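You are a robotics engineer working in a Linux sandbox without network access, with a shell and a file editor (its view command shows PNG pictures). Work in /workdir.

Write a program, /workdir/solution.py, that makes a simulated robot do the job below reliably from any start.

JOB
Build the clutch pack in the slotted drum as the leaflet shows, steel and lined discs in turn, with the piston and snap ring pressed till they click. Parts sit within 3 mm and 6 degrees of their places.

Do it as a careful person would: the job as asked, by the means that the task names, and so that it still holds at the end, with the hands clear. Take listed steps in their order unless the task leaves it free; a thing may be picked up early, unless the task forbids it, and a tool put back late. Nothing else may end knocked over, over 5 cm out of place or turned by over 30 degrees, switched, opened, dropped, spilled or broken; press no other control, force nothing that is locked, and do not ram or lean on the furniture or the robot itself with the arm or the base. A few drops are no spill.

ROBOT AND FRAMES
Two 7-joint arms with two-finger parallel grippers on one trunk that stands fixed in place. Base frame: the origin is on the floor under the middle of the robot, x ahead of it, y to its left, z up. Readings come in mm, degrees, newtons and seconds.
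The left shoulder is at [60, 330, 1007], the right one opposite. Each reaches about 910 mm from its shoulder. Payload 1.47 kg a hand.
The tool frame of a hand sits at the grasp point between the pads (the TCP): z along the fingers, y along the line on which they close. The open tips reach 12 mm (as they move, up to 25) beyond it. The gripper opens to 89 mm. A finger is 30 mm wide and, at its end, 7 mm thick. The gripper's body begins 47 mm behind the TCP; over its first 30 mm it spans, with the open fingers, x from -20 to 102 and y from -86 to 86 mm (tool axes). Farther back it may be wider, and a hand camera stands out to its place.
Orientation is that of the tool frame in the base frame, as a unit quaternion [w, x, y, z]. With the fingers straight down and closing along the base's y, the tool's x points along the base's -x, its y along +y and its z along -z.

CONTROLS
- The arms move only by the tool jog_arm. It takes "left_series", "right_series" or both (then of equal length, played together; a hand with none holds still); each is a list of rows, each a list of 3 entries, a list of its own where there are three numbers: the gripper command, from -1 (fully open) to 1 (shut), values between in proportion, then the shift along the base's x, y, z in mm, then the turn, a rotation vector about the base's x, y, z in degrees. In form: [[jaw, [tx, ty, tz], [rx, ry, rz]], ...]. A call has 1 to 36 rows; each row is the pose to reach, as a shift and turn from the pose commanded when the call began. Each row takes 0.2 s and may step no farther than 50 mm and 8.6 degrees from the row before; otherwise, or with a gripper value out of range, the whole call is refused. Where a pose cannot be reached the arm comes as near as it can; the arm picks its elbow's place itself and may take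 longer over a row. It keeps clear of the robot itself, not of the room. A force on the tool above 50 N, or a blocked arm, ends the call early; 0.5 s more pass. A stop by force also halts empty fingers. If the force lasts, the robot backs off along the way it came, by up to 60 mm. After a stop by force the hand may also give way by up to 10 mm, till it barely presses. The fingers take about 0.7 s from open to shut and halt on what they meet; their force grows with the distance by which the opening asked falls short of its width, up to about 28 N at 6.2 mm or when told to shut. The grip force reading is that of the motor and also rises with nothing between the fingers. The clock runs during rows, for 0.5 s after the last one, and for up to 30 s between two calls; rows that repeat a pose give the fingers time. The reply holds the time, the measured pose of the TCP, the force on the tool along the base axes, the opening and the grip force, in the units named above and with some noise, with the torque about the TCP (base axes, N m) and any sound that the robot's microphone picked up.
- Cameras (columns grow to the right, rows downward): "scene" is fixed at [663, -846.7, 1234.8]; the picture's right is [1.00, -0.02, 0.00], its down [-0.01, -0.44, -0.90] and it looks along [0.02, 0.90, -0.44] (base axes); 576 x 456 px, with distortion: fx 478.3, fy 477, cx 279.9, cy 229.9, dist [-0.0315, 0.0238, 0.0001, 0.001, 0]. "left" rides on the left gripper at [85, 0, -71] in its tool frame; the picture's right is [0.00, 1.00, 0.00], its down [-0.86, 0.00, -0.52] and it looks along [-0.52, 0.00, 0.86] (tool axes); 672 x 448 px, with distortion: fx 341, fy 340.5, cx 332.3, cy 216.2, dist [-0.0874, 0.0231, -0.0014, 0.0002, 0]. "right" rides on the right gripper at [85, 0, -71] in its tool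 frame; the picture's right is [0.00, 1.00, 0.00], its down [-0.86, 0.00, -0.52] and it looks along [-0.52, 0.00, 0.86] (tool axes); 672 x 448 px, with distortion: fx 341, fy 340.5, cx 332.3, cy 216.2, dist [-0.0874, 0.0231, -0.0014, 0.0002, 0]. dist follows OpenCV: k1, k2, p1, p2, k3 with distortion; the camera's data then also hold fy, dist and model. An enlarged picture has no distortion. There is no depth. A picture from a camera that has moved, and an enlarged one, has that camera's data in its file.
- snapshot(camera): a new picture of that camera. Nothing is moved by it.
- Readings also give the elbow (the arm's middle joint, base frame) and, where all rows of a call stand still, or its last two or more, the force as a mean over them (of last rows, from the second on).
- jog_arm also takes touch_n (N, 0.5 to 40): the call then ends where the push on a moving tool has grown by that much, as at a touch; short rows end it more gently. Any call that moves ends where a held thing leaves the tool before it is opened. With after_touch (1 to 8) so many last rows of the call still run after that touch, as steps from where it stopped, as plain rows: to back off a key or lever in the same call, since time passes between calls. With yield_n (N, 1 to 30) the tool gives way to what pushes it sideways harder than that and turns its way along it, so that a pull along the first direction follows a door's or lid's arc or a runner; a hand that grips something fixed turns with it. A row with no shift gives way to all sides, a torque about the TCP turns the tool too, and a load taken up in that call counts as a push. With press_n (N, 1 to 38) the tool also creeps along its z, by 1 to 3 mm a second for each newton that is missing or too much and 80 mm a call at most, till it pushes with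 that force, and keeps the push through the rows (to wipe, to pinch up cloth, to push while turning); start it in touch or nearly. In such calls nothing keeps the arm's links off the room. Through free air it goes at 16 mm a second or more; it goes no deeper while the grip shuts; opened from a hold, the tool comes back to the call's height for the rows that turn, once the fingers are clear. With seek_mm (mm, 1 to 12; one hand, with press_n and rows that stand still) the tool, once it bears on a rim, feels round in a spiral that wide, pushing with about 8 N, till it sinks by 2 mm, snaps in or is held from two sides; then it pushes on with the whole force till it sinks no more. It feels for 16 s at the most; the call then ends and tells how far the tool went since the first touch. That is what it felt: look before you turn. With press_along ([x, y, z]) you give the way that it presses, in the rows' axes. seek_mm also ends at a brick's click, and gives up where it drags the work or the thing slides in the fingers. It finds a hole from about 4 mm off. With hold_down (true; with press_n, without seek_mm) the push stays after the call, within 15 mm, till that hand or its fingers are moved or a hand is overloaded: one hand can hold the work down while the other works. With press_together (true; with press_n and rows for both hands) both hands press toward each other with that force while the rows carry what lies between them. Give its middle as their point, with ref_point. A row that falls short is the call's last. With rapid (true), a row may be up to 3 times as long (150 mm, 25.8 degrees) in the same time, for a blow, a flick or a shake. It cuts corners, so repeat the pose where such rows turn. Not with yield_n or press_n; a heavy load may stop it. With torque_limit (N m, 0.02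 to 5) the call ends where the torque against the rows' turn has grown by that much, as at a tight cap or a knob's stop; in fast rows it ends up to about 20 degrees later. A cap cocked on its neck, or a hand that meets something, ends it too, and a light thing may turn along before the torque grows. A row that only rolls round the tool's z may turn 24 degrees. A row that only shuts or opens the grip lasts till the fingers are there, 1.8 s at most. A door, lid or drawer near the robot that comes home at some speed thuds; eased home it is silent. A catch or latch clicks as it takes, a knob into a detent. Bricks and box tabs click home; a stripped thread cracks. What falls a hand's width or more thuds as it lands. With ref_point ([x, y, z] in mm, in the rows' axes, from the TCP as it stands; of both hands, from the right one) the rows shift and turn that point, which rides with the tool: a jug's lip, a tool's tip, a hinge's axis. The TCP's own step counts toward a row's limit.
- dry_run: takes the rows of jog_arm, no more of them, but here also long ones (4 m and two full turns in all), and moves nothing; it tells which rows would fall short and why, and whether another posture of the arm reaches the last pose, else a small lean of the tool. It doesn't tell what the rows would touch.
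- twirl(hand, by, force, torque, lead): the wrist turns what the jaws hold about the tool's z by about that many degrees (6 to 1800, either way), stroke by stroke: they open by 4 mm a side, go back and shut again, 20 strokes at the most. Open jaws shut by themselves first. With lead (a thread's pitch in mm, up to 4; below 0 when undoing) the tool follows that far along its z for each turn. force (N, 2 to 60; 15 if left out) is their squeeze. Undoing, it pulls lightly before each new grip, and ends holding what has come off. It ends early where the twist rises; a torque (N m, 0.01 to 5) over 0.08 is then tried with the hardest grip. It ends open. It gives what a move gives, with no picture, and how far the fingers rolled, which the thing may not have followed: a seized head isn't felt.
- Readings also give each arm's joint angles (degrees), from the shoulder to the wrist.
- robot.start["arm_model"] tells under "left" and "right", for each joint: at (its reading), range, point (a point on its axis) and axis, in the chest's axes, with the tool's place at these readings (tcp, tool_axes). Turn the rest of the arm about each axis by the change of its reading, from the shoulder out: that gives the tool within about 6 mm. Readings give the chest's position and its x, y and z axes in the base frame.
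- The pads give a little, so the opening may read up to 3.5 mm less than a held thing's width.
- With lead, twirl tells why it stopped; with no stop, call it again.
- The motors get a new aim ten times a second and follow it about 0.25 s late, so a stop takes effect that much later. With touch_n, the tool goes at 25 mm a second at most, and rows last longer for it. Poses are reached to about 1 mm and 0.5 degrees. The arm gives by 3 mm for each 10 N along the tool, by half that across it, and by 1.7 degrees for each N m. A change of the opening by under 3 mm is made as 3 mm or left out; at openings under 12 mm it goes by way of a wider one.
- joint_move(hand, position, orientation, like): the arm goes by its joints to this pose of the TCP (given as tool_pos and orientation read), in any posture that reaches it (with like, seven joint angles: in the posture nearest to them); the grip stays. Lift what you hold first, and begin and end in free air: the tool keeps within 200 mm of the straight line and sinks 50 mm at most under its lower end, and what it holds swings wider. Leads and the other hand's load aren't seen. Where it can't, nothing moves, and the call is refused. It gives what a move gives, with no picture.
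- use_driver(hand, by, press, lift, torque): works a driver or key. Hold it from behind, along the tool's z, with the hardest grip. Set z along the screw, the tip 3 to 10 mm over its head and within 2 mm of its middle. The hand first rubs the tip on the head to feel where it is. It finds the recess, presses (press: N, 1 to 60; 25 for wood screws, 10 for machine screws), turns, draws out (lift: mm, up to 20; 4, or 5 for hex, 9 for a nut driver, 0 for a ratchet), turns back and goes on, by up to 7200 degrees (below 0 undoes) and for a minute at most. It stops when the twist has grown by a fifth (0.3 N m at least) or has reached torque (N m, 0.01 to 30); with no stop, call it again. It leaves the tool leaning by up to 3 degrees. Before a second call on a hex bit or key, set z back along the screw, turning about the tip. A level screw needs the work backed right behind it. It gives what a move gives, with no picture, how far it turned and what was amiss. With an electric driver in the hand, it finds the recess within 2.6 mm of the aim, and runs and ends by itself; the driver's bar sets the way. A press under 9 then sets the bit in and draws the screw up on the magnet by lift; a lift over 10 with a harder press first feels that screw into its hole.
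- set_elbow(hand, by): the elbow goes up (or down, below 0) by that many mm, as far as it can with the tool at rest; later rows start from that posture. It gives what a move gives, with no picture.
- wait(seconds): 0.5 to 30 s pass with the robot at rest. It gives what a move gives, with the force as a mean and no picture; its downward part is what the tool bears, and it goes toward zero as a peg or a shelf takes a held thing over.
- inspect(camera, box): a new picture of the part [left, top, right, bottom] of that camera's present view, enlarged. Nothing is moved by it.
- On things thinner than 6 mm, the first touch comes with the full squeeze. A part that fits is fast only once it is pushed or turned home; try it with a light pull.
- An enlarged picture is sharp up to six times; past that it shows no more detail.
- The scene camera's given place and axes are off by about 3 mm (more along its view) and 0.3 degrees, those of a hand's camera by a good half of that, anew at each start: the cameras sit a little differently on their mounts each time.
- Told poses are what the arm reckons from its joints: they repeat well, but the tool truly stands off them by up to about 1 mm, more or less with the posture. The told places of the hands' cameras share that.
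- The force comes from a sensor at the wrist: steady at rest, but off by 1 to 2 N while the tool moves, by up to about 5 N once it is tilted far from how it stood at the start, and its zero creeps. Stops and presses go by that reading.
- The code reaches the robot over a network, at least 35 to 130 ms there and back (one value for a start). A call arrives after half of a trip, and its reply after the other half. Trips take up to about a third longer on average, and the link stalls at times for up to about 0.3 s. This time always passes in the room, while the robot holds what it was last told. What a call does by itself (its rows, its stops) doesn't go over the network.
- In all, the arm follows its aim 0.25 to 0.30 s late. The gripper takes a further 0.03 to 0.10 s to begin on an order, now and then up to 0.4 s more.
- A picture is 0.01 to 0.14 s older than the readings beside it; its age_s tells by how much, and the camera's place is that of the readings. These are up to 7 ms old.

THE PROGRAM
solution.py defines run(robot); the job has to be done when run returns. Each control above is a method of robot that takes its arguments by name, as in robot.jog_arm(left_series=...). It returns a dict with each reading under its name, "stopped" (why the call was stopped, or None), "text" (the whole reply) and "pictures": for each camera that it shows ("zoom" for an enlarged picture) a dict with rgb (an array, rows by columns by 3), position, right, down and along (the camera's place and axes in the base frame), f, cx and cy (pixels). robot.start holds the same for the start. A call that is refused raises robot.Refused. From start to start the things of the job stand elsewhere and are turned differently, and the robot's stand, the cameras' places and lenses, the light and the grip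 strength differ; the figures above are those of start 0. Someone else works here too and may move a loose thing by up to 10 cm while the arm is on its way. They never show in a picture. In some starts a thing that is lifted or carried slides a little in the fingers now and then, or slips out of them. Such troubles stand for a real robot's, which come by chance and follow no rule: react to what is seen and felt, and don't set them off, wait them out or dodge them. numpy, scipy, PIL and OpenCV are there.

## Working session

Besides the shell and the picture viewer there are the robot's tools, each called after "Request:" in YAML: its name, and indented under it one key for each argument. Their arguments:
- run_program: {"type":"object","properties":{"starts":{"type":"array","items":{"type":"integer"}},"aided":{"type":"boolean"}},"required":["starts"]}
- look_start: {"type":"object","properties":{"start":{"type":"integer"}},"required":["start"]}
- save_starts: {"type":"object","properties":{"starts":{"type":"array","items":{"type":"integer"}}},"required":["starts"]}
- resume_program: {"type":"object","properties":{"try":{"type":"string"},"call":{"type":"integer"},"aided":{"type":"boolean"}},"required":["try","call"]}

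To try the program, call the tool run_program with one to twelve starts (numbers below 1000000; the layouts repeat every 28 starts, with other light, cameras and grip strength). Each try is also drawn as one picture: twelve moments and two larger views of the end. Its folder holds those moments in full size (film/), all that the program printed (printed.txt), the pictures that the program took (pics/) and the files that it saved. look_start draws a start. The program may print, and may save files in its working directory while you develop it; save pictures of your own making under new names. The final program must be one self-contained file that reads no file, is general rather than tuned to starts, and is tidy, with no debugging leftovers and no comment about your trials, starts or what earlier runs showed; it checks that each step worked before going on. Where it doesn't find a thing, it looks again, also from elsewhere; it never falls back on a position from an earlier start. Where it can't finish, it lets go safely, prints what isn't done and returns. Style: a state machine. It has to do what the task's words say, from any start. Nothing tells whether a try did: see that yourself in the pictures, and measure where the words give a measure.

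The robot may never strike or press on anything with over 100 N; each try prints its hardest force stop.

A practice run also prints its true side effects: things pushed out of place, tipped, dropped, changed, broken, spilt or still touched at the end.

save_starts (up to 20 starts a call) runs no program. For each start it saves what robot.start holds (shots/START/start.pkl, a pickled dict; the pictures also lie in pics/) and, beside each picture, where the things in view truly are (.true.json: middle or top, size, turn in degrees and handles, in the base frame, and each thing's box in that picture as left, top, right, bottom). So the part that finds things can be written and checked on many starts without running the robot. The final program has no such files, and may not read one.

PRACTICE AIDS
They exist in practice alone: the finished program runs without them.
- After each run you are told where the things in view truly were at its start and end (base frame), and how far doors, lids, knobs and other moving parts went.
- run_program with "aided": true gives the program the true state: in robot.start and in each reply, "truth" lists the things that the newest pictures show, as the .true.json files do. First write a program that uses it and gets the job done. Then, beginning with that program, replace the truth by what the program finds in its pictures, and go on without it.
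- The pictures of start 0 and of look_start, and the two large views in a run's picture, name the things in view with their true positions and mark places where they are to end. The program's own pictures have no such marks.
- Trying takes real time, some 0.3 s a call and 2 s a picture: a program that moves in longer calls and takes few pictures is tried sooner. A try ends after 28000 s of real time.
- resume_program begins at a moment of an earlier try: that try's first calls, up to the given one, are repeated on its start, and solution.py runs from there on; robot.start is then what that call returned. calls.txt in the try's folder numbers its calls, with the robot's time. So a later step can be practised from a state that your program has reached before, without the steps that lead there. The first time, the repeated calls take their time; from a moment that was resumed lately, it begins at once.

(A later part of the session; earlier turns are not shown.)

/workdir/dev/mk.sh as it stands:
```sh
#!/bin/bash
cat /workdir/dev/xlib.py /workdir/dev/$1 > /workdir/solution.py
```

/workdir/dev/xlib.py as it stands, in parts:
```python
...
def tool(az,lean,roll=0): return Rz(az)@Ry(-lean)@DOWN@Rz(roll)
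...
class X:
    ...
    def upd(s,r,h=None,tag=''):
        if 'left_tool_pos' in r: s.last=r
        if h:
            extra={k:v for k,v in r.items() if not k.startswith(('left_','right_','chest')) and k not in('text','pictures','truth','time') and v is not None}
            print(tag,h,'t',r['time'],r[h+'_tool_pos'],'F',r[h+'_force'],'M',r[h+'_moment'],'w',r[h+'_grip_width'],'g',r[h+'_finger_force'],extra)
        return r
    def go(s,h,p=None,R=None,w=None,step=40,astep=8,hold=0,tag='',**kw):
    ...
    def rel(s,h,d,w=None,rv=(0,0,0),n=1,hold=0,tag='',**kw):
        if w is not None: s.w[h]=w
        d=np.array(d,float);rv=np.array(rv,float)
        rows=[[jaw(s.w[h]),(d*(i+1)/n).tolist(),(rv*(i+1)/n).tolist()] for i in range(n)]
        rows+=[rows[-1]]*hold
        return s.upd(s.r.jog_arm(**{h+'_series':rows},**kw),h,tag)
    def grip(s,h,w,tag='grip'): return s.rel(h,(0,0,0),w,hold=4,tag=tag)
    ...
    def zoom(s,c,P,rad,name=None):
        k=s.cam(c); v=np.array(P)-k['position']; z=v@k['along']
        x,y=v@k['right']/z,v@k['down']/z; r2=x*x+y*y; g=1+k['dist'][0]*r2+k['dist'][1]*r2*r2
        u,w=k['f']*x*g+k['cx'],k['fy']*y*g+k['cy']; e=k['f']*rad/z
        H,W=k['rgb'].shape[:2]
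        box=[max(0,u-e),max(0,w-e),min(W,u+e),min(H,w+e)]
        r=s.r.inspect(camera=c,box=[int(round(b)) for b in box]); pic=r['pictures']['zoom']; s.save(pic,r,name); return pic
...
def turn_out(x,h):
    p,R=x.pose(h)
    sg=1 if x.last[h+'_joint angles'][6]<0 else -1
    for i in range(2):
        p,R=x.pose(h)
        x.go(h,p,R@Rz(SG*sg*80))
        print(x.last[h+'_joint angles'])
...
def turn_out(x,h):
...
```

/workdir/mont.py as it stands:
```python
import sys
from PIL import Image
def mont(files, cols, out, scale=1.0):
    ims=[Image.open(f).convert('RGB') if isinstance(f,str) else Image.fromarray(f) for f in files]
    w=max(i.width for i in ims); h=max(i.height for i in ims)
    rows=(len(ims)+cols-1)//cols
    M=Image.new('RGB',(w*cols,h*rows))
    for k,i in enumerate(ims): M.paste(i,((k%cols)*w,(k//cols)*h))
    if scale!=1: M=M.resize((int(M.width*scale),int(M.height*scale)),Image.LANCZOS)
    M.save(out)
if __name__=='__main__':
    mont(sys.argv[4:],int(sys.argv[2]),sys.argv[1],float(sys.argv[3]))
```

Request:
run_program:
  starts: [0]
  aided: true

```text
start 0: the program ran to its end; ended at 51 s after 44 calls; force stops 0; side effects: none; picture: runs/006_start0/film.png
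truly, at the start (base frame, mm): return spring pack middle [591.0, 77.0, 766.0], turned -91.0 degrees; needle thrust race middle [590.0, 8.0, 764.0], turned -90.0 degrees; lugged steel disc middle [606.0, 198.0, 763.0], turned -65.0 degrees; lined disc middle [643.0, -90.0, 763.0], turned -87.0 degrees; lugged steel disc middle [765.0, 189.0, 763.0], turned -65.0 degrees; lined disc middle [759.0, -98.0, 763.0], turned -100.0 degrees; lugged steel disc middle [620.0, 330.0, 763.0], turned -54.0 degrees; lined disc middle [644.0, -202.0, 760.0], turned -85.0 degrees; lugged steel disc middle [755.0, 330.0, 763.0], turned -62.0 degrees; lined disc middle [755.0, -230.0, 763.0], turned -92.0 degrees; thick backing disc middle [598.0, 470.0, 764.0], turned -57.0 degrees; splined hub middle [677.0, -329.0, 776.0], turned 40.0 degrees; apply piston middle [713.0, 430.0, 769.0], turned -125.0 degrees; snap ring middle [620.0, -360.0, 767.0], turned -89.0 degrees
truly, at the end (base frame, mm): return spring pack middle [591.0, 77.0, 766.0], turned -91.0 degrees; needle thrust race middle [590.0, 8.0, 764.0], turned -90.0 degrees; lugged steel disc middle [606.0, 198.0, 763.0], turned -65.0 degrees; lined disc middle [643.0, -90.0, 763.0], turned -87.0 degrees; lugged steel disc middle [765.0, 189.0, 763.0], turned -65.0 degrees; lined disc middle [759.0, -98.0, 763.0], turned -100.0 degrees; lugged steel disc middle [620.0, 330.0, 763.0], turned -54.0 degrees; lined disc middle [644.0, -202.0, 760.0], turned -85.0 degrees; lugged steel disc middle [755.0, 330.0, 763.0], turned -62.0 degrees; lined disc middle [755.0, -230.0, 763.0], turned -92.0 degrees; thick backing disc middle [598.0, 470.0, 764.0], turned -57.0 degrees; splined hub middle [677.0, -329.0, 776.0], turned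 40.0 degrees; apply piston middle [713.0, 430.0, 769.0], turned -125.0 degrees; snap ring middle [620.0, -360.0, 767.0], turned -89.0 degrees; slotted drum middle [745.0, 50.0, 791.0], turned -90.0 degrees
, 0.2] M [-0.04, -0.05, -0.04] w 89.0 g 0.1 {"left joints allow a turn about the tool's z of": [170.0, -180.0]}
 left t 20.7 [603.9, 470.3, 893.0] F [-0.1, 0.1, -0.1] M [-0.01, 0.0, 0.0] w 89.0 g 0.1 {"left joints allow a turn about the tool's z of": [180.0, -210.0]}
 left t 23.4 [538.5, 102.5, 879.6] F [0.3, 1.3, -0.1] M [-0.16, 0.0, -0.09] w 89.0 g 0.1 {"left joints allow a turn about the tool's z of": [180.0, -220.0]}
 left t 25.0 [596.6, 74.9, 894.6] F [0.7, 0.2, -0.2] M [-0.01, 0.08, 0.01] w 89.0 g 0.0 {"left joints allow a turn about the tool's z of": [180.0, -200.0]}
 left t 26.6 [540.2, 38.1, 876.8] F [-0.2, 0.7, -0.2] M [-0.09, -0.03, -0.05] w 89.0 g 0.0 {"left joints allow a turn about the tool's z of": [220.0, -220.0]}
 left t 28.2 [595.8, 4.4, 891.9] F [-0.3, 0.1, 0.0] M [-0.02, -0.03, 0.01] w 89.0 g 0.0 {"left joints allow a turn about the tool's z of": [180.0, -190.0]}
 left t 29.9 [691.4, 72.3, 917.2] F [-0.1, 0.1, 0.1] M [0.0, -0.02, -0.03] w 89.0 g 0.0 {"left joints allow a turn about the tool's z of": [200.0, -210.0]}
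 left t 32.1 [654.6, 84.6, 885.3] F [-0.1, 0.6, 0.1] M [-0.03, 0.0, -0.1] w 89.0 g 0.0 {"left joints allow a turn about the tool's z of": [320.0, -320.0]}
 left t 35.8 [450.6, 350.7, 1050.2] F [0.2, -0.1, 0.0] M [0.01, 0.03, -0.01] w 89.0 g 0.1 {"left joints allow a turn about the tool's z of": [230.0, -180.0]}
 right t 38.8 [697.7, -238.4, 875.8] F [-0.6, 1.1, -1.9] M [-0.16, -0.19, -0.05] w 89.0 g 0.0 {"right joints allow a turn about the tool's z of": [210.0, -210.0]}
 right t 40.2 [658.9, -242.5, 845.2] F [-1.4, 1.3, -1.3] M [-0.1, -0.32, -0.13] w 89.0 g 0.0 {"right joints allow a turn about the tool's z of": [310.0, -310.0]}
 right t 42.5 [619.6, -329.5, 891.7] F [-0.5, 1.1, -0.9] M [-0.15, -0.12, -0.05] w 89.0 g 0.1 {"right joints allow a turn about the tool's z of": [220.0, -180.0]}
 right t 44.9 [682.9, -330.1, 907.0] F [0.5, -0.5, -0.5] M [0.07, 0.07, -0.02] w 89.0 g 0.0 {"right joints allow a turn about the tool's z of": [190.0, -190.0]}
 right t 46.6 [562.3, -356.7, 879.8] F [0.0, 0.8, -1.0] M [-0.12, -0.08, -0.04] w 89.0 g 0.1 {"right joints allow a turn about the tool's z of": [170.0, -170.0]}
 right t 48.4 [626.3, -360.3, 892.8] F [0.4, -0.5, -0.1] M [0.08, 0.05, -0.01] w 89.0 g 0.1 {"right joints allow a turn about the tool's z of": [200.0, -180.0]}
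 right t 50.8 [499.7, -100.2, 999.8] F [-0.8, 1.0, -1.3] M [-0.14, -0.21, -0.06] w 89.0 g 0.0 {"right joints allow a turn about the tool's z of": [150.0, -210.0]}
```

```bash
cd /workdir; P=runs/006_start0; python3 mont.py tmp/a.png 3 1 $P/drum0.png $P/drum1.png $P/piston0.png $P/piston1.png $P/hub0.png $P/rover.png; python3 -c "
from PIL import Image; print(Image.open('$P/drum0.png').size)"
```

```text
(672, 448)
```

View /workdir/tmp/a.png

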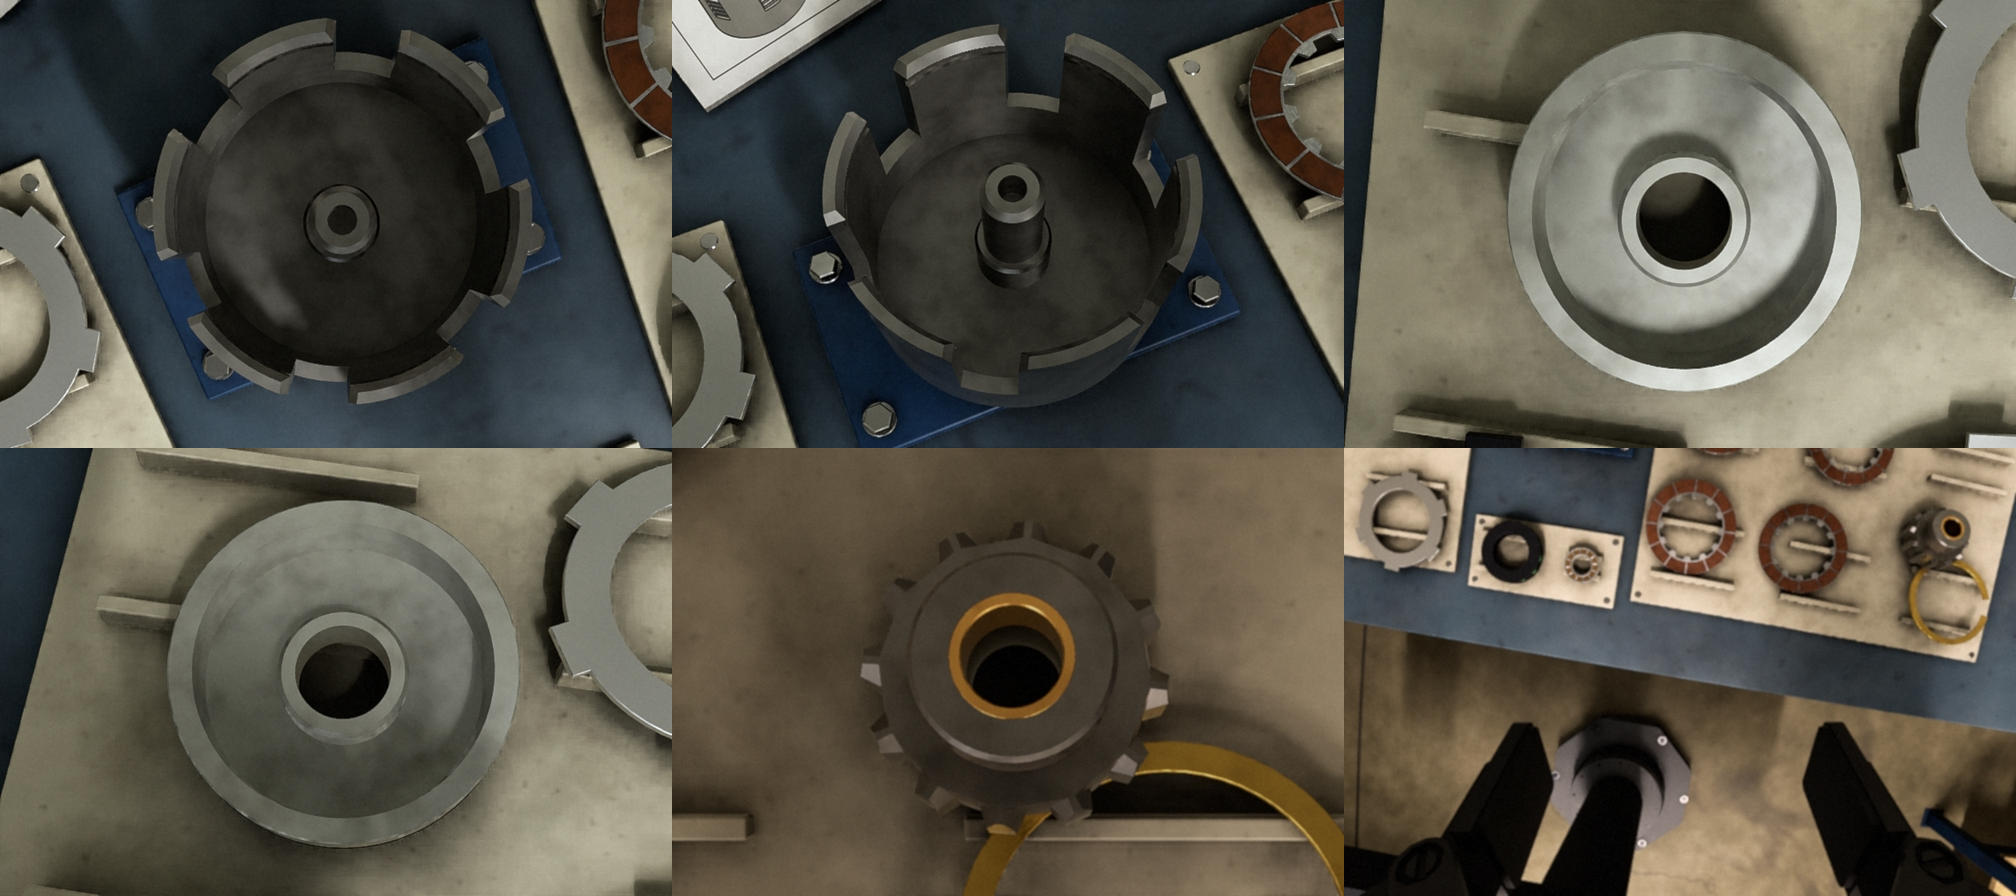

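```bash
cd /workdir; cat > dev/rect.py <<'EOF'
import pickle,numpy as np,cv2
def load(f): return pickle.load(open(f,'rb'))
def proj(pic,P):
    v=np.asarray(P,float)-pic['position']; z=v@pic['along']; x=v@pic['right']/z; y=v@pic['down']/z
    if 'dist' in pic:
        k1,k2,p1,p2,k3=pic['dist']; r2=x*x+y*y; g=1+k1*r2+k2*r2*r2+k3*r2**3
        x,y=x*g+2*p1*x*y+p2*(r2+2*x*x), y*g+p1*(r2+2*y*y)+2*p2*x*y
    return np.stack([pic['f']*x+pic['cx'],pic.get('fy',pic['f'])*y+pic['cy']],-1)
def ray(pic,u,v):
    d=pic['along']+pic['right']*(u-pic['cx'])/pic['f']+pic['down']*(v-pic['cy'])/pic.get('fy',pic['f']); return d/np.linalg.norm(d)
def hit(pic,u,v,z):
    d=ray(pic,u,v); return pic['position']+d*(z-pic['position'][2])/d[2]
def rect(pic,c,half,s=6,grid=10,gain=1):
    n=int(2*half*s); a=(np.arange(n)-n/2+.5)/s
    X,Y=np.meshgrid(a,-a); P=np.stack([c[0]+X,c[1]+Y,np.full_like(X,c[2])],-1)
    uv=proj(pic,P).astype(np.float32); im=cv2.remap(pic['rgb'],uv[...,0],uv[...,1],cv2.INTER_CUBIC)
    im=np.clip(255*(im/255.)**(1/gain),0,255).astype(np.uint8)
    if grid:
        for k in np.arange(-(half//grid)*grid,half+1,grid):
            i=int(n/2+k*s)
            if 0<=i<n: im[i,::3]=(0,255,255) if k else (255,0,0); im[::3,i]=(0,255,255) if k else (255,0,0)
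    return im
EOF
python3 - <<'EOF'
import sys; sys.path.insert(0,'dev'); sys.path.insert(0,'.')
from rect import *; from mont import mont
P='runs/006_start0/'
L=lambda n:load(P+n+'.pkl')['pic']
mont([rect(L('steel0'),[620,330,764],52),rect(L('lined0'),[755,-230,764],52),rect(L('drum0'),[745,50,827],52,gain=1.8),rect(L('spring0'),[591,77,771],34.67,9,gain=2.2),rect(L('race0'),[590,8,766],20.8,15,5),rect(L('back0'),[598,470,766],52,gain=1.8)],3,'tmp/a.png')
EOF
```

```text
(no output)
```

View /workdir/tmp/a.png

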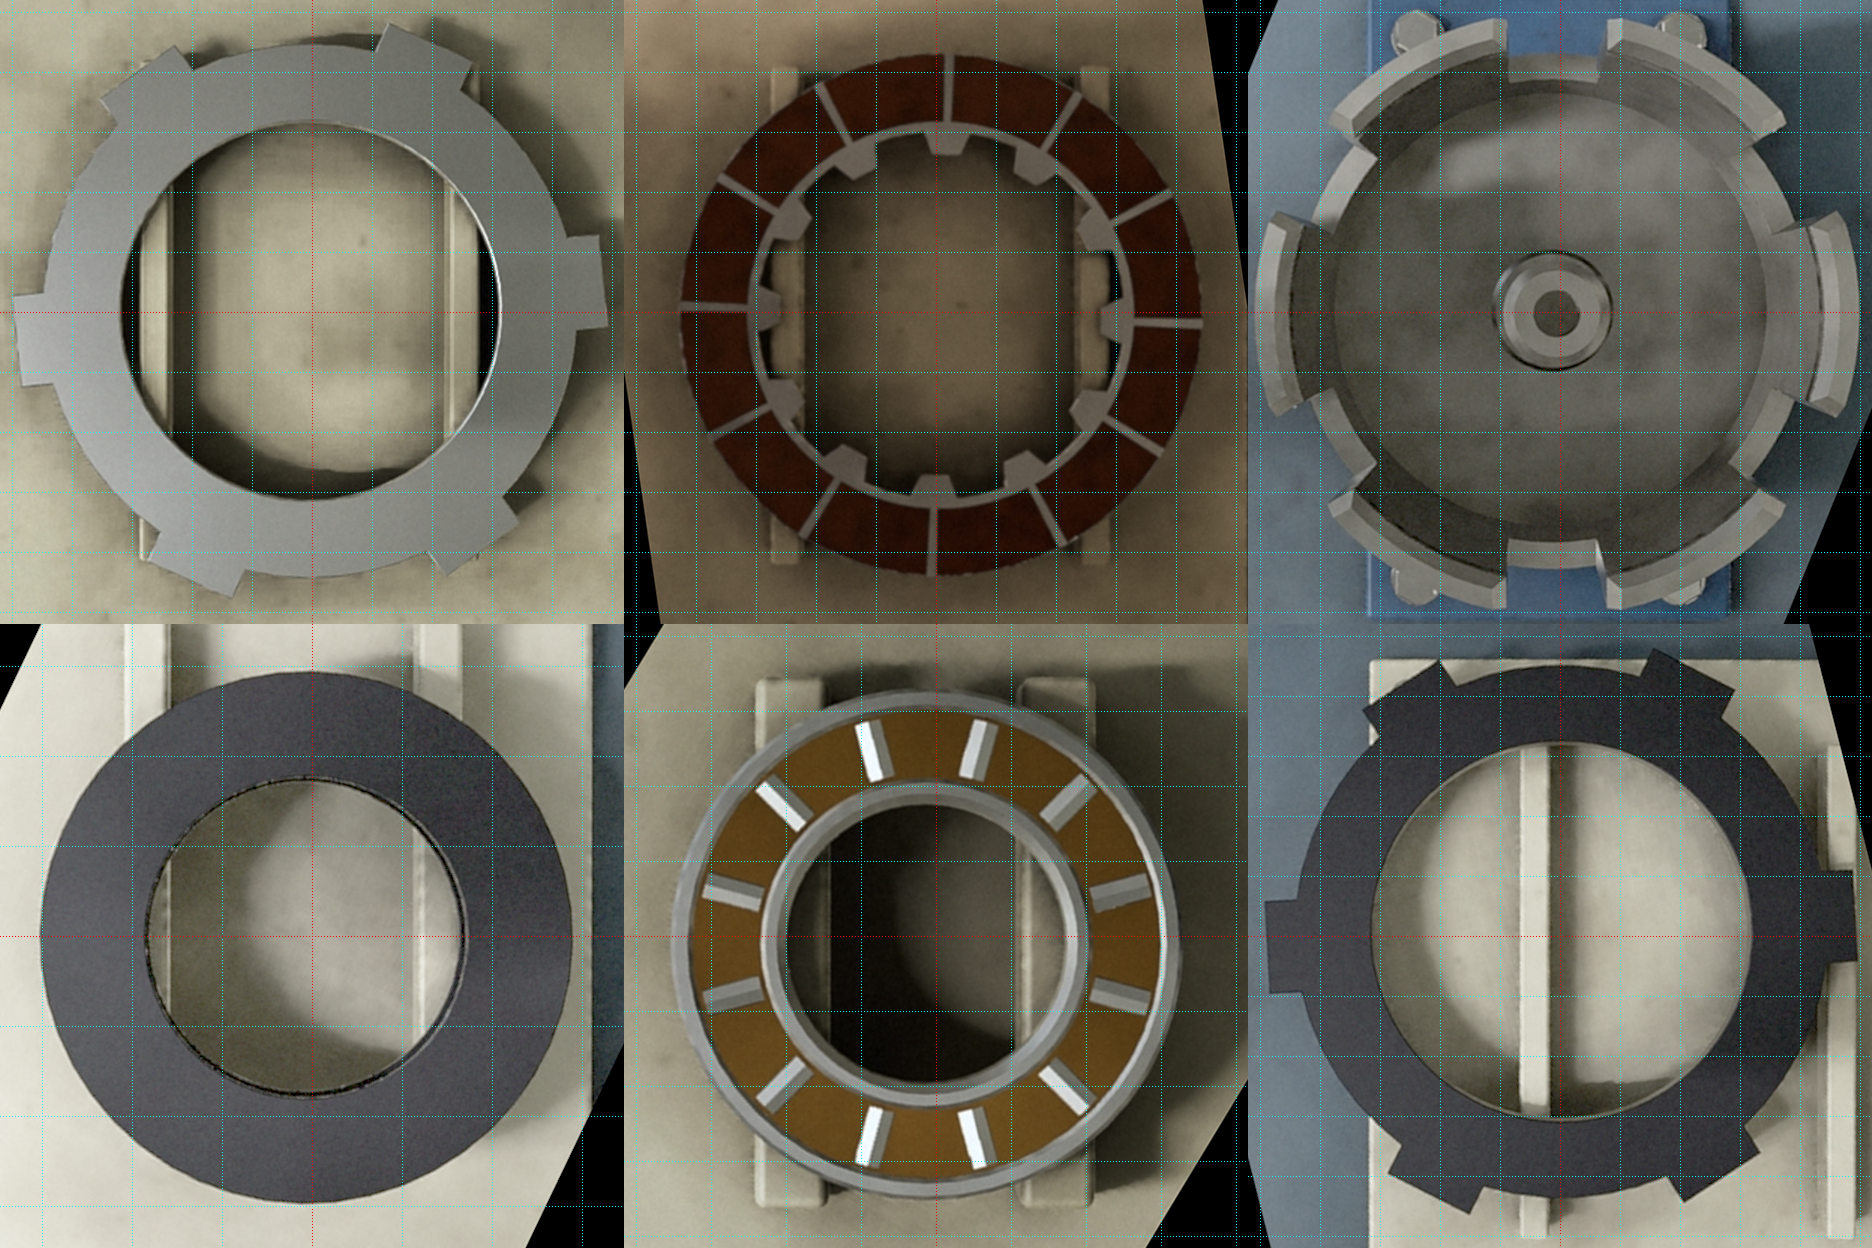

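```bash
cd /workdir; cat >> dev/xlib.py <<'EOF'
def ext(w): return 12+np.sqrt(55**2-(w/2-9)**2)-42.04
def tip_pose(P,R,w): return np.array(P,float)-R[:,2]*ext(w)
def truth(r,name,near=None):
    L=[t for t in r.get('truth',[]) if name in t['name']]
    if near is not None and L: L=[min(L,key=lambda t:np.linalg.norm(np.array(t['centre'])-near))]
    return [(t['centre'],t['yaw'],t['tilt'],t['foot_top_z']) for t in L]
EOF
cat > dev/e3.py <<'EOF'
import time
def run(robot):
    t0=time.time()
    x=X(robot)
    h='left'; turn_out(x,h)
    C=np.array([620,330,764.])
    R=tool(0,0,180)
    x.go(h,tip_pose(C+[0,0,30],R,40),R,w=25)
    x.go(h,tip_pose(C+[0,0,5],R,40),R)
    r=x.rel(h,(0,0,-20),n=10,touch_n=3,tag='touch tray')
    for d in (2,4,6,8,9.5):
        x.go(h,tip_pose(C-[0,0,d],R,40),R,w=25,hold=2,tag=f'd={d}')
        r=x.grip(h,50)
        r=x.grip(h,25)
    x.go(h,tip_pose(C-[0,0,4],R,40),R,w=25,hold=2)
    r=x.grip(h,50)
    r=x.rel(h,(0,0,40),n=4,hold=3,tag='lift')
    print(r['text'])
    x.zoom(h,C+[0,0,40],60,'held'); x.zoom('scene',C+[0,0,50],70,'heldside')
    r=x.r.snapshot(camera='left'); print(truth(r,'steel',C))
    r=x.rel(h,(40,0,0),n=1);r=x.rel(h,(-40,0,0),n=1)
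    r=x.r.snapshot(camera='left'); print(truth(r,'steel',C))
    r=x.rel(h,(0,0,-45),n=9,touch_n=5,tag='down')
    x.grip(h,25)
    x.rel(h,(0,0,30),n=2)
    for lean in (15,30):
        R=tool(0,lean,180)
        d=10-15*np.sin(np.radians(lean))
        P=C-[0,0,d]
        x.go(h,tip_pose(P+[0,0,30],R,40),R,w=25)
        x.go(h,tip_pose(P,R,40),R,w=25,step=10,touch_n=4,tag=f'lean {lean}')
        r=x.grip(h,50)
        r=x.rel(h,(0,0,40),n=4,hold=3,tag='lift')
        x.zoom(h,C+[0,0,40],60,f'held{lean}'); x.zoom('scene',C+[0,0,50],70,f'heldside{lean}')
        r=x.r.snapshot(camera='left'); print(truth(r,'steel',C))
        r=x.rel(h,(0,0,-45),n=9,touch_n=5,tag='down')
        x.grip(h,25)
        x.rel(h,(0,0,30),n=2)
    print(time.time()-t0)
EOF
dev/mk.sh e3.py; sed -i "s/and v is not None}/and v is not None and 'joints allow' not in k}/" dev/xlib.py; dev/mk.sh e3.py
```

```text
(no output)
```

Request:
run_program:
  starts: [0]
  aided: true

```text
start 0: the program ran to its end; ended at 79 s after 52 calls; force stops 0; side effects: none; picture: runs/007_start0/film.png
truly, at the start (base frame, mm): return spring pack middle [591.0, 77.0, 766.0], turned -91.0 degrees; needle thrust race middle [590.0, 8.0, 764.0], turned -90.0 degrees; lugged steel disc middle [606.0, 198.0, 763.0], turned -65.0 degrees; lined disc middle [643.0, -90.0, 763.0], turned -87.0 degrees; lugged steel disc middle [765.0, 189.0, 763.0], turned -65.0 degrees; lined disc middle [759.0, -98.0, 763.0], turned -100.0 degrees; lugged steel disc middle [620.0, 330.0, 763.0], turned -54.0 degrees; lined disc middle [644.0, -202.0, 760.0], turned -85.0 degrees; lugged steel disc middle [755.0, 330.0, 763.0], turned -62.0 degrees; lined disc middle [755.0, -230.0, 763.0], turned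 -92.0 degrees; thick backing disc middle [598.0, 470.0, 764.0], turned -57.0 degrees; splined hub middle [677.0, -329.0, 776.0], turned 40.0 degrees; apply piston middle [713.0, 430.0, 769.0], turned -125.0 degrees; snap ring middle [620.0, -360.0, 767.0], turned -89.0 degrees
truly, at the end (base frame, mm): return spring pack middle [591.0, 77.0, 766.0], turned -91.0 degrees; needle thrust race middle [590.0, 8.0, 764.0], turned -90.0 degrees; lugged steel disc middle [606.0, 198.0, 763.0], turned -65.0 degrees; lined disc middle [643.0, -90.0, 763.0], turned -87.0 degrees; lugged steel disc middle [765.0, 189.0, 763.0], turned -65.0 degrees; lined disc middle [759.0, -98.0, 763.0], turned -100.0 degrees; lugged steel disc middle [616.0, 329.0, 763.0], turned -49.0 degrees; lined disc middle [644.0, -202.0, 760.0], turned -85.0 degrees; lugged steel disc middle [755.0, 330.0, 763.0], turned -62.0 degrees; lined disc middle [755.0, -230.0, 763.0], turned -92.0 degrees; thick backing disc middle [598.0, 470.0, 764.0], turned -57.0 degrees; splined hub middle [677.0, -329.0, 776.0], turned 40.0 degrees; apply piston middle [713.0, 430.0, 769.0], turned -125.0 degrees; snap ring middle [620.0, -360.0, 767.0], turned -89.0 degrees; slotted drum middle [745.0, 50.0, 791.0], turned -90.0 degrees
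g 0.2 {}
 left t 53.2 [614.1, 329.7, 811.2] F [-0.1, 0.2, 0.3] M [-0.02, -0.01, -0.02] w 25.0 g 0.0 {}
lean 15 left t 55.5 [613.5, 329.8, 782.3] F [-0.1, 0.1, 0.6] M [0.0, 0.01, -0.01] w 25.0 g 0.0 {'stopped': "stopped in row 4 (left hand): the force on the tool changed by as much as was asked; the commanded pose now lies on the row's line, as far along as the tool got", 'stopped in row 4 (left hand)': "the force on the tool changed by as much as was asked; the commanded pose now lies on the row's line, as far along as the tool got"}
grip left t 57.3 [613.5, 329.8, 782.4] F [0.1, -0.1, 0.4] M [-0.03, 0.0, -0.02] w 49.6 g 0.0 {}
lift left t 59.3 [613.1, 330.7, 821.8] F [-0.1, 0.0, -0.6] M [0.0, -0.02, -0.02] w 49.3 g 0.1 {}
[([616.0, 330.0, 802.0], -50.0, 0, [801.0, 804.0])]
down left t 62.5 [614.4, 330.2, 782.3] F [-0.3, 0.1, 0.9] M [-0.01, -0.03, -0.02] w 49.6 g 0.0 {'stopped': "stopped in row 9 (left hand): the force on the tool changed by as much as was asked; the commanded pose now lies on the row's line, as far along as the tool got", 'stopped in row 9 (left hand)': "the force on the tool changed by as much as was asked; the commanded pose now lies on the row's line, as far along as the tool got"}
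grip left t 64.5 [614.1, 330.2, 782.4] F [-0.1, 0.0, 0.2] M [0.0, -0.02, -0.02] w 25.3 g 0.0 {}
 left t 65.6 [613.5, 329.8, 811.6] F [-0.1, 0.2, 0.0] M [-0.03, -0.02, -0.02] w 25.3 g 0.0 {}
 left t 66.8 [608.0, 330.3, 812.7] F [-0.2, 0.4, 0.1] M [-0.04, -0.03, -0.06] w 25.3 g 0.0 {}
lean 30 left t 69.0 [608.0, 330.3, 783.4] F [-0.1, 0.3, 0.4] M [-0.02, -0.01, -0.05] w 25.3 g 0.0 {'stopped': "stopped in row 4 (left hand): the force on the tool changed by as much as was asked; the commanded pose now lies on the row's line, as far along as the tool got", 'stopped in row 4 (left hand)': "the force on the tool changed by as much as was asked; the commanded pose now lies on the row's line, as far along as the tool got"}
grip left t 70.8 [608.0, 330.3, 783.4] F [0.0, 0.4, 0.0] M [-0.01, -0.02, -0.05] w 49.6 g 0.1 {}
lift left t 72.8 [608.2, 329.8, 823.5] F [-0.3, 0.3, -0.6] M [-0.03, -0.04, -0.05] w 49.6 g 0.1 {}
[([616.0, 329.0, 804.0], -49.0, 1, [801.0, 806.0])]
down left t 75.7 [609.2, 329.9, 781.1] F [-0.6, 0.1, 3.8] M [-0.04, -0.01, -0.06] w 50.6 g 0.1 {}
grip left t 77.9 [609.0, 332.4, 783.5] F [-2.3, 2.5, 8.5] M [0.01, 0.05, -0.07] w 25.0 g 1.4 {}
 left t 79.0 [608.0, 329.8, 808.7] F [-0.2, 0.5, 0.2] M [-0.05, -0.02, -0.07] w 24.3 g 0.0 {}
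65.03439331054688
```

```bash
cd /workdir; P=$(ls -d runs/* | tail -1); cat $P/printed.txt;  python3 mont.py tmp/a.png 3 0.8 $P/held.png $P/held15.png $P/held30.png $P/heldside.png $P/heldside15.png $P/heldside30.png
```

```text
 left t 2.4 [398.5, 235.5, 1069.8] F [0.3, 0.2, 0.0] M [-0.02, 0.05, 0.01] w 89.0 g 0.0 {}
 left t 4.9 [398.2, 235.1, 1069.3] F [0.1, 0.0, 0.3] M [0.0, 0.01, -0.01] w 89.0 g 0.1 {}
[49.4, -28.3, -25.8, 123.8, -12.4, 82.3, -16.9]
 left t 7.5 [620.4, 330.7, 817.9] F [0.2, -0.2, 0.1] M [0.03, 0.03, -0.02] w 25.0 g 0.1 {}
 left t 8.3 [620.2, 329.5, 793.4] F [0.3, 0.0, 0.3] M [0.0, 0.04, 0.0] w 25.0 g 0.0 {}
touch tray left t 10.8 [620.0, 328.8, 779.2] F [0.1, 0.3, 0.4] M [-0.03, 0.01, 0.0] w 25.0 g 0.1 {'stopped': "stopped in row 9 (left hand): the force on the tool changed by as much as was asked; the commanded pose now lies on the row's line, as far along as the tool got", 'stopped in row 9 (left hand)': "the force on the tool changed by as much as was asked; the commanded pose now lies on the row's line, as far along as the tool got"}
d=2 left t 12.0 [620.0, 330.2, 785.7] F [0.2, -0.1, -0.1] M [0.01, 0.03, 0.0] w 25.0 g 0.0 {}
grip left t 14.0 [620.3, 330.9, 787.3] F [-0.3, -0.1, 3.3] M [0.01, 0.04, 0.0] w 49.6 g 0.0 {}
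grip left t 16.1 [620.7, 331.9, 788.4] F [-0.5, 1.3, 4.2] M [0.1, -0.06, 0.02] w 25.3 g 0.4 {}
d=4 left t 17.3 [619.1, 328.6, 781.3] F [0.2, -0.6, 1.2] M [0.03, 0.01, 0.0] w 25.0 g 0.0 {}
grip left t 19.3 [619.1, 328.7, 781.1] F [0.0, 0.0, -0.5] M [0.0, 0.0, 0.0] w 50.6 g 0.0 {}
grip left t 21.6 [619.2, 328.7, 781.0] F [0.0, 0.0, 0.1] M [0.0, 0.0, 0.0] w 25.3 g 0.0 {}
d=6 left t 22.8 [620.2, 329.6, 782.1] F [-0.1, 0.0, 0.0] M [-0.01, -0.01, 0.0] w 25.3 g 0.1 {}
grip left t 24.9 [620.2, 329.6, 781.9] F [0.0, 0.1, -0.7] M [-0.02, 0.0, -0.01] w 50.9 g 0.0 {}
grip left t 26.9 [620.3, 329.7, 782.0] F [0.0, 0.0, -0.1] M [-0.01, 0.0, -0.01] w 25.0 g 0.0 {}
d=8 left t 28.1 [619.7, 330.5, 779.7] F [0.1, -0.1, 0.1] M [0.01, 0.02, 0.0] w 25.0 g 0.1 {}
grip left t 30.2 [619.7, 330.5, 779.5] F [0.1, 0.0, -0.6] M [-0.01, 0.02, 0.0] w 49.9 g 0.2 {}
grip left t 32.0 [619.6, 330.6, 779.5] F [0.1, 0.1, 0.1] M [-0.01, 0.01, 0.0] w 25.0 g 0.1 {}
d=9.5 left t 33.3 [619.9, 330.0, 779.5] F [0.3, 1.1, 2.2] M [-0.01, 0.03, -0.01] w 25.0 g 0.0 {}
grip left t 35.1 [619.9, 330.0, 778.0] F [0.1, -0.1, -0.6] M [0.01, 0.02, 0.0] w 49.9 g 0.2 {}
grip left t 37.1 [620.2, 330.0, 779.4] F [0.4, 0.5, 2.6] M [-0.02, 0.02, 0.0] w 25.0 g 0.1 {}
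 left t 38.4 [619.7, 329.5, 783.3] F [0.1, 0.1, 0.1] M [-0.01, 0.01, 0.0] w 25.0 g 0.1 {}
grip left t 40.2 [619.7, 329.5, 783.1] F [0.1, -0.1, -0.5] M [0.0, 0.03, 0.0] w 50.6 g 0.0 {}
lift left t 42.3 [619.5, 329.6, 823.0] F [0.0, -0.1, -0.8] M [0.0, 0.01, -0.01] w 50.6 g 0.1 {}
time: 42.3
left_tool_pos: [619.5, 329.6, 823.0]
left_orientation: [0.003, 1.0, 0.0, -0.002]
left_force: [0.0, -0.1, -0.8]
left_mean force: [-0.05, -0.13, -0.69]
left_moment: [0.0, 0.01, -0.01]
left_grip_width: 50.6
left_finger_force: 0.1
left_joint angles: [31.3, 32.3, -35.8, 104.6, 24.1, 51.1, -15.9]
left_elbow: [240.9, 255.9, 1232.1]
right_tool_pos: [382.2, -85.3, 1076.2]
right_orientation: [0.0, 0.0, 1.0, 0.0]
right_force: [0.3, 0.1, 0.0]
right_mean force: [0.22, 0.16, 0.08]
right_moment: [-0.01, 0.04, 0.01]
right_grip_width: 89.0
right_finger_force: 0.0
right_joint angles: [46.0, -14.5, -7.6, 114.0, -1.9, 80.4, -141.0]
right_elbow: [48.8, -351.0, 1304.0]
left joints allow a turn about the tool's z of: [210.0, -210.0]
chest position: [-0.0, 0.0, 1006.9]
chest axes: [[1.0, 0.0, 0.0], [0.0, 1.0, 0.0], [0.0, 0.0, 1.0]]
[([619.0, 330.0, 805.0], -51.0, 1, [803.0, 807.0])]
 left t 44.3 [660.3, 329.8, 824.1] F [0.0, 0.0, -0.6] M [0.0, 0.0, 0.0] w 50.6 g 0.1 {}
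 left t 45.9 [620.1, 330.6, 823.6] F [0.3, -0.1, -0.7] M [0.0, 0.04, -0.01] w 49.9 g 0.1 {}
[([620.0, 332.0, 806.0], -51.0, 1, [804.0, 808.0])]
down left t 48.5 [620.5, 330.8, 779.8] F [-0.5, 0.0, 2.3] M [0.0, 0.06, -0.02] w 50.6 g 0.1 {}
grip left t 50.3 [620.6, 332.6, 781.5] F [0.1, 1.6, 5.2] M [0.19, 0.03, 0.0] w 25.3 g 1.4 {}
 left t 52.1 [619.9, 329.7, 807.4] F [0.1, -0.1, -0.2] M [0.01, 0.02, -0.01] w 25.0 g 0.2 {}
 left t 53.2 [614.1, 329.7, 811.2] F [-0.1, 0.2, 0.3] M [-0.02, -0.01, -0.02] w 25.0 g 0.0 {}
lean 15 left t 55.5 [613.5, 329.8, 782.3] F [-0.1, 0.1, 0.6] M [0.0, 0.01, -0.01] w 25.0 g 0.0 {'stopped': "stopped in row 4 (left hand): the force on the tool changed by as much as was asked; the commanded pose now lies on the row's line, as far along as the tool got", 'stopped in row 4 (left hand)': "the force on the tool changed by as much as was asked; the commanded pose now lies on the row's line, as far along as the tool got"}
grip left t 57.3 [613.5, 329.8, 782.4] F [0.1, -0.1, 0.4] M [-0.03, 0.0, -0.02] w 49.6 g 0.0 {}
lift left t 59.3 [613.1, 330.7, 821.8] F [-0.1, 0.0, -0.6] M [0.0, -0.02, -0.02] w 49.3 g 0.1 {}
[([616.0, 330.0, 802.0], -50.0, 0, [801.0, 804.0])]
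down left t 62.5 [614.4, 330.2, 782.3] F [-0.3, 0.1, 0.9] M [-0.01, -0.03, -0.02] w 49.6 g 0.0 {'stopped': "stopped in row 9 (left hand): the force on the tool changed by as much as was asked; the commanded pose now lies on the row's line, as far along as the tool got", 'stopped in row 9 (left hand)': "the force on the tool changed by as much as was asked; the commanded pose now lies on the row's line, as far along as the tool got"}
grip left t 64.5 [614.1, 330.2, 782.4] F [-0.1, 0.0, 0.2] M [0.0, -0.02, -0.02] w 25.3 g 0.0 {}
 left t 65.6 [613.5, 329.8, 811.6] F [-0.1, 0.2, 0.0] M [-0.03, -0.02, -0.02] w 25.3 g 0.0 {}
 left t 66.8 [608.0, 330.3, 812.7] F [-0.2, 0.4, 0.1] M [-0.04, -0.03, -0.06] w 25.3 g 0.0 {}
lean 30 left t 69.0 [608.0, 330.3, 783.4] F [-0.1, 0.3, 0.4] M [-0.02, -0.01, -0.05] w 25.3 g 0.0 {'stopped': "stopped in row 4 (left hand): the force on the tool changed by as much as was asked; the commanded pose now lies on the row's line, as far along as the tool got", 'stopped in row 4 (left hand)': "the force on the tool changed by as much as was asked; the commanded pose now lies on the row's line, as far along as the tool got"}
grip left t 70.8 [608.0, 330.3, 783.4] F [0.0, 0.4, 0.0] M [-0.01, -0.02, -0.05] w 49.6 g 0.1 {}
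lift left t 72.8 [608.2, 329.8, 823.5] F [-0.3, 0.3, -0.6] M [-0.03, -0.04, -0.05] w 49.6 g 0.1 {}
[([616.0, 329.0, 804.0], -49.0, 1, [801.0, 806.0])]
down left t 75.7 [609.2, 329.9, 781.1] F [-0.6, 0.1, 3.8] M [-0.04, -0.01, -0.06] w 50.6 g 0.1 {}
grip left t 77.9 [609.0, 332.4, 783.5] F [-2.3, 2.5, 8.5] M [0.01, 0.05, -0.07] w 25.0 g 1.4 {}
 left t 79.0 [608.0, 329.8, 808.7] F [-0.2, 0.5, 0.2] M [-0.05, -0.02, -0.07] w 24.3 g 0.0 {}
65.03439331054688
```

View /workdir/tmp/a.png

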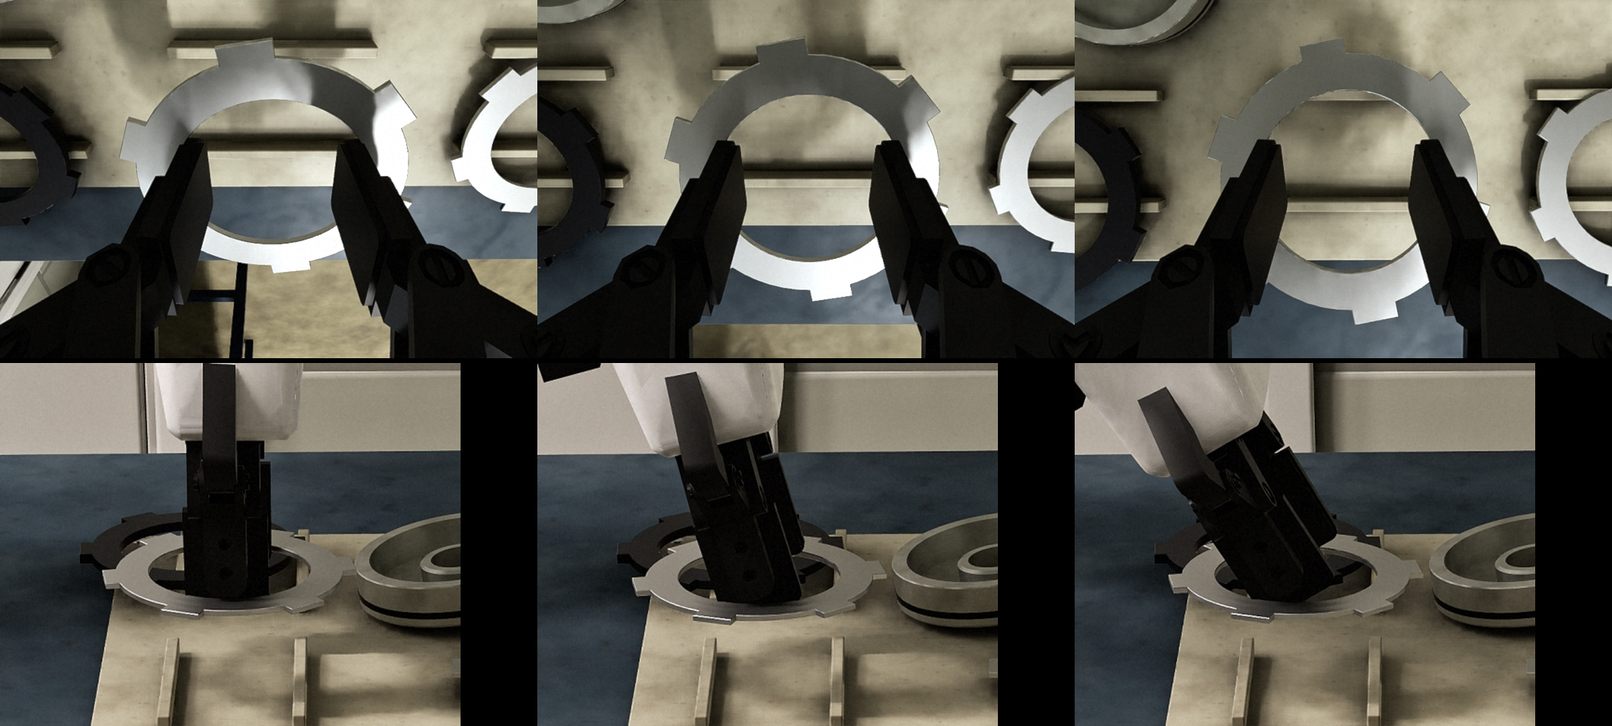

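```bash
cd /workdir; sed -i "s/and 'joints allow' not in k}/and 'joints allow' not in k and 'stopped in' not in k}; extra={k:str(v)[:75] for k,v in extra.items()}/" dev/xlib.py
cat > dev/e4.py <<'EOF'
def run(robot):
    x=X(robot)
    h='left'; turn_out(x,h)
    C=np.array([620,330,764.])
    R=tool(0,0,180)
    x.go(h,tip_pose(C+[0,0,30],R,40),R,w=25)
    x.go(h,tip_pose(C-[0,0,4.5],R,44),R,w=30,hold=2,step=15)
    for w in (36,40,44,48,54,60,70):
        x.grip(h,w)
        x.zoom(h,C+[0,0,0],36,f'in{w}')
        x.zoom('scene',C+[0,0,5],50,f'sd{w}')
        if w>=40:
            r=x.rel(h,(0,0,10),n=2,hold=3,tag='lift')
            r=x.r.snapshot(camera='left'); print(truth(r,'steel',C))
            r=x.rel(h,(0,0,-10),n=2,hold=3,tag='down')
            for k in range(3):
                r=x.rel(h,(0,0,-1.3),n=2,hold=3,tag='push')
            r=x.rel(h,(0,0,13.9),n=2,hold=3,tag='lift')
            r=x.r.snapshot(camera='left'); print(truth(r,'steel',C))
            r=x.rel(h,(0,0,-10),n=2,hold=3,tag='down')
            x.grip(h,30)
            x.go(h,tip_pose(C-[0,0,4.5],R,44),R,w=30,hold=2,step=15)
EOF
dev/mk.sh e4.py
```

```text
(no output)
```

Request:
run_program:
  starts: [0]
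  aided: true

```text
start 0: the program ran to its end; ended at 115 s after 91 calls; force stops 0; side effects: none; picture: runs/008_start0/film.png
truly, at the start (base frame, mm): return spring pack middle [591.0, 77.0, 766.0], turned -91.0 degrees; needle thrust race middle [590.0, 8.0, 764.0], turned -90.0 degrees; lugged steel disc middle [606.0, 198.0, 763.0], turned -65.0 degrees; lined disc middle [643.0, -90.0, 763.0], turned -87.0 degrees; lugged steel disc middle [765.0, 189.0, 763.0], turned -65.0 degrees; lined disc middle [759.0, -98.0, 763.0], turned -100.0 degrees; lugged steel disc middle [620.0, 330.0, 763.0], turned -54.0 degrees; lined disc middle [644.0, -202.0, 760.0], turned -85.0 degrees; lugged steel disc middle [755.0, 330.0, 763.0], turned -62.0 degrees; lined disc middle [755.0, -230.0, 763.0], turned -92.0 degrees; thick backing disc middle [598.0, 470.0, 764.0], turned -57.0 degrees; splined hub middle [677.0, -329.0, 776.0], turned 40.0 degrees; apply piston middle [713.0, 430.0, 769.0], turned -125.0 degrees; snap ring middle [620.0, -360.0, 767.0], turned -89.0 degrees
truly, at the end (base frame, mm): return spring pack middle [591.0, 77.0, 766.0], turned -91.0 degrees; needle thrust race middle [590.0, 8.0, 764.0], turned -90.0 degrees; lugged steel disc middle [606.0, 198.0, 763.0], turned -65.0 degrees; lined disc middle [643.0, -90.0, 763.0], turned -87.0 degrees; lugged steel disc middle [765.0, 189.0, 763.0], turned -65.0 degrees; lined disc middle [759.0, -98.0, 763.0], turned -100.0 degrees; lugged steel disc middle [621.0, 331.0, 763.0], turned -52.0 degrees; lined disc middle [644.0, -202.0, 760.0], turned -85.0 degrees; lugged steel disc middle [755.0, 330.0, 763.0], turned -62.0 degrees; lined disc middle [755.0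, -230.0, 763.0], turned -92.0 degrees; thick backing disc middle [598.0, 470.0, 764.0], turned -57.0 degrees; splined hub middle [677.0, -329.0, 776.0], turned 40.0 degrees; apply piston middle [713.0, 430.0, 769.0], turned -125.0 degrees; snap ring middle [620.0, -360.0, 767.0], turned -89.0 degrees; slotted drum middle [745.0, 50.0, 791.0], turned -90.0 degrees
9] F [0.1, -0.1, -0.6] M [0.0, 0.02, 0.0] w 54.4 g 0.0 {}
[([620.0, 330.0, 775.0], -53.0, 0, [774.0, 776.0])]
down left t 76.3 [620.5, 330.1, 783.2] F [0.1, 0.0, -0.7] M [0.01, 0.03, 0.0] w 54.4 g 0.1 {}
grip left t 78.3 [620.5, 330.2, 783.2] F [0.1, -0.1, -0.1] M [0.01, 0.02, 0.0] w 29.4 g 0.0 {}
 left t 79.5 [619.3, 330.1, 783.0] F [0.1, 0.0, 0.0] M [-0.01, 0.02, -0.01] w 29.4 g 0.1 {}
grip left t 81.6 [619.5, 328.8, 783.0] F [0.1, 0.0, -0.6] M [-0.02, 0.02, -0.01] w 61.1 g 0.1 {}
lift left t 83.5 [619.4, 329.4, 792.9] F [0.2, 0.1, -0.7] M [-0.02, 0.03, -0.01] w 61.1 g 0.1 {}
[([620.0, 330.0, 778.0], -53.0, 2, [775.0, 781.0])]
down left t 85.3 [619.5, 329.8, 782.9] F [0.1, 0.0, -0.7] M [-0.02, 0.01, 0.0] w 61.1 g 0.1 {}
push left t 87.0 [619.4, 329.7, 781.8] F [0.0, 0.1, -0.6] M [-0.02, 0.0, -0.01] w 61.1 g 0.0 {}
push left t 88.6 [619.4, 329.9, 780.3] F [0.2, -0.1, -0.7] M [0.0, 0.04, 0.0] w 61.1 g 0.1 {}
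push left t 90.2 [619.5, 329.7, 779.2] F [0.1, 0.1, -0.7] M [-0.03, 0.01, -0.01] w 61.1 g 0.0 {}
lift left t 91.9 [619.4, 329.8, 792.2] F [0.0, 0.0, -0.8] M [-0.01, 0.01, -0.01] w 61.1 g 0.0 {}
[([620.0, 330.0, 777.0], -53.0, 2, [774.0, 781.0])]
down left t 93.7 [619.3, 329.7, 782.9] F [0.1, 0.0, -0.5] M [0.0, 0.02, -0.01] w 61.1 g 0.1 {}
grip left t 95.7 [619.4, 329.7, 782.9] F [0.1, -0.1, 0.0] M [0.01, 0.01, -0.01] w 29.4 g 0.0 {}
 left t 96.9 [619.3, 329.7, 782.9] F [0.1, 0.0, 0.0] M [0.0, 0.0, 0.0] w 29.4 g 0.1 {}
grip left t 99.0 [620.5, 329.5, 782.6] F [0.1, 0.0, -0.6] M [-0.01, 0.02, 0.0] w 71.7 g 0.0 {}
lift left t 100.9 [620.0, 329.7, 792.9] F [0.3, -0.1, -0.8] M [0.01, 0.04, 0.0] w 71.7 g 0.1 {}
[([620.0, 330.0, 782.0], -52.0, 3, [777.0, 787.0])]
down left t 102.7 [620.1, 329.6, 782.6] F [0.1, 0.0, -0.7] M [0.0, 0.02, 0.01] w 71.0 g 0.1 {}
push left t 104.3 [620.1, 329.6, 781.6] F [0.1, 0.0, -0.6] M [0.0, 0.02, 0.0] w 71.0 g 0.0 {}
push left t 106.0 [620.0, 329.7, 780.5] F [0.1, 0.0, -0.6] M [-0.01, 0.01, 0.0] w 71.0 g 0.0 {}
push left t 107.6 [619.9, 329.7, 778.7] F [0.0, -0.1, -0.5] M [0.0, 0.01, 0.01] w 71.0 g 0.1 {}
lift left t 109.3 [620.0, 329.7, 792.6] F [0.0, -0.2, -0.9] M [0.02, 0.0, 0.0] w 71.0 g 0.0 {}
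[([620.0, 330.0, 782.0], -52.0, 3, [777.0, 787.0])]
down left t 111.0 [620.1, 329.8, 782.7] F [0.1, -0.2, -0.6] M [0.03, 0.02, 0.01] w 71.0 g 0.1 {}
grip left t 113.3 [620.2, 329.8, 782.7] F [0.1, -0.2, 0.1] M [0.02, 0.01, 0.0] w 29.4 g 0.1 {}
 left t 114.5 [620.2, 329.8, 782.7] F [0.1, -0.4, 0.1] M [0.04, 0.02, 0.0] w 29.4 g 0.0 {}
```

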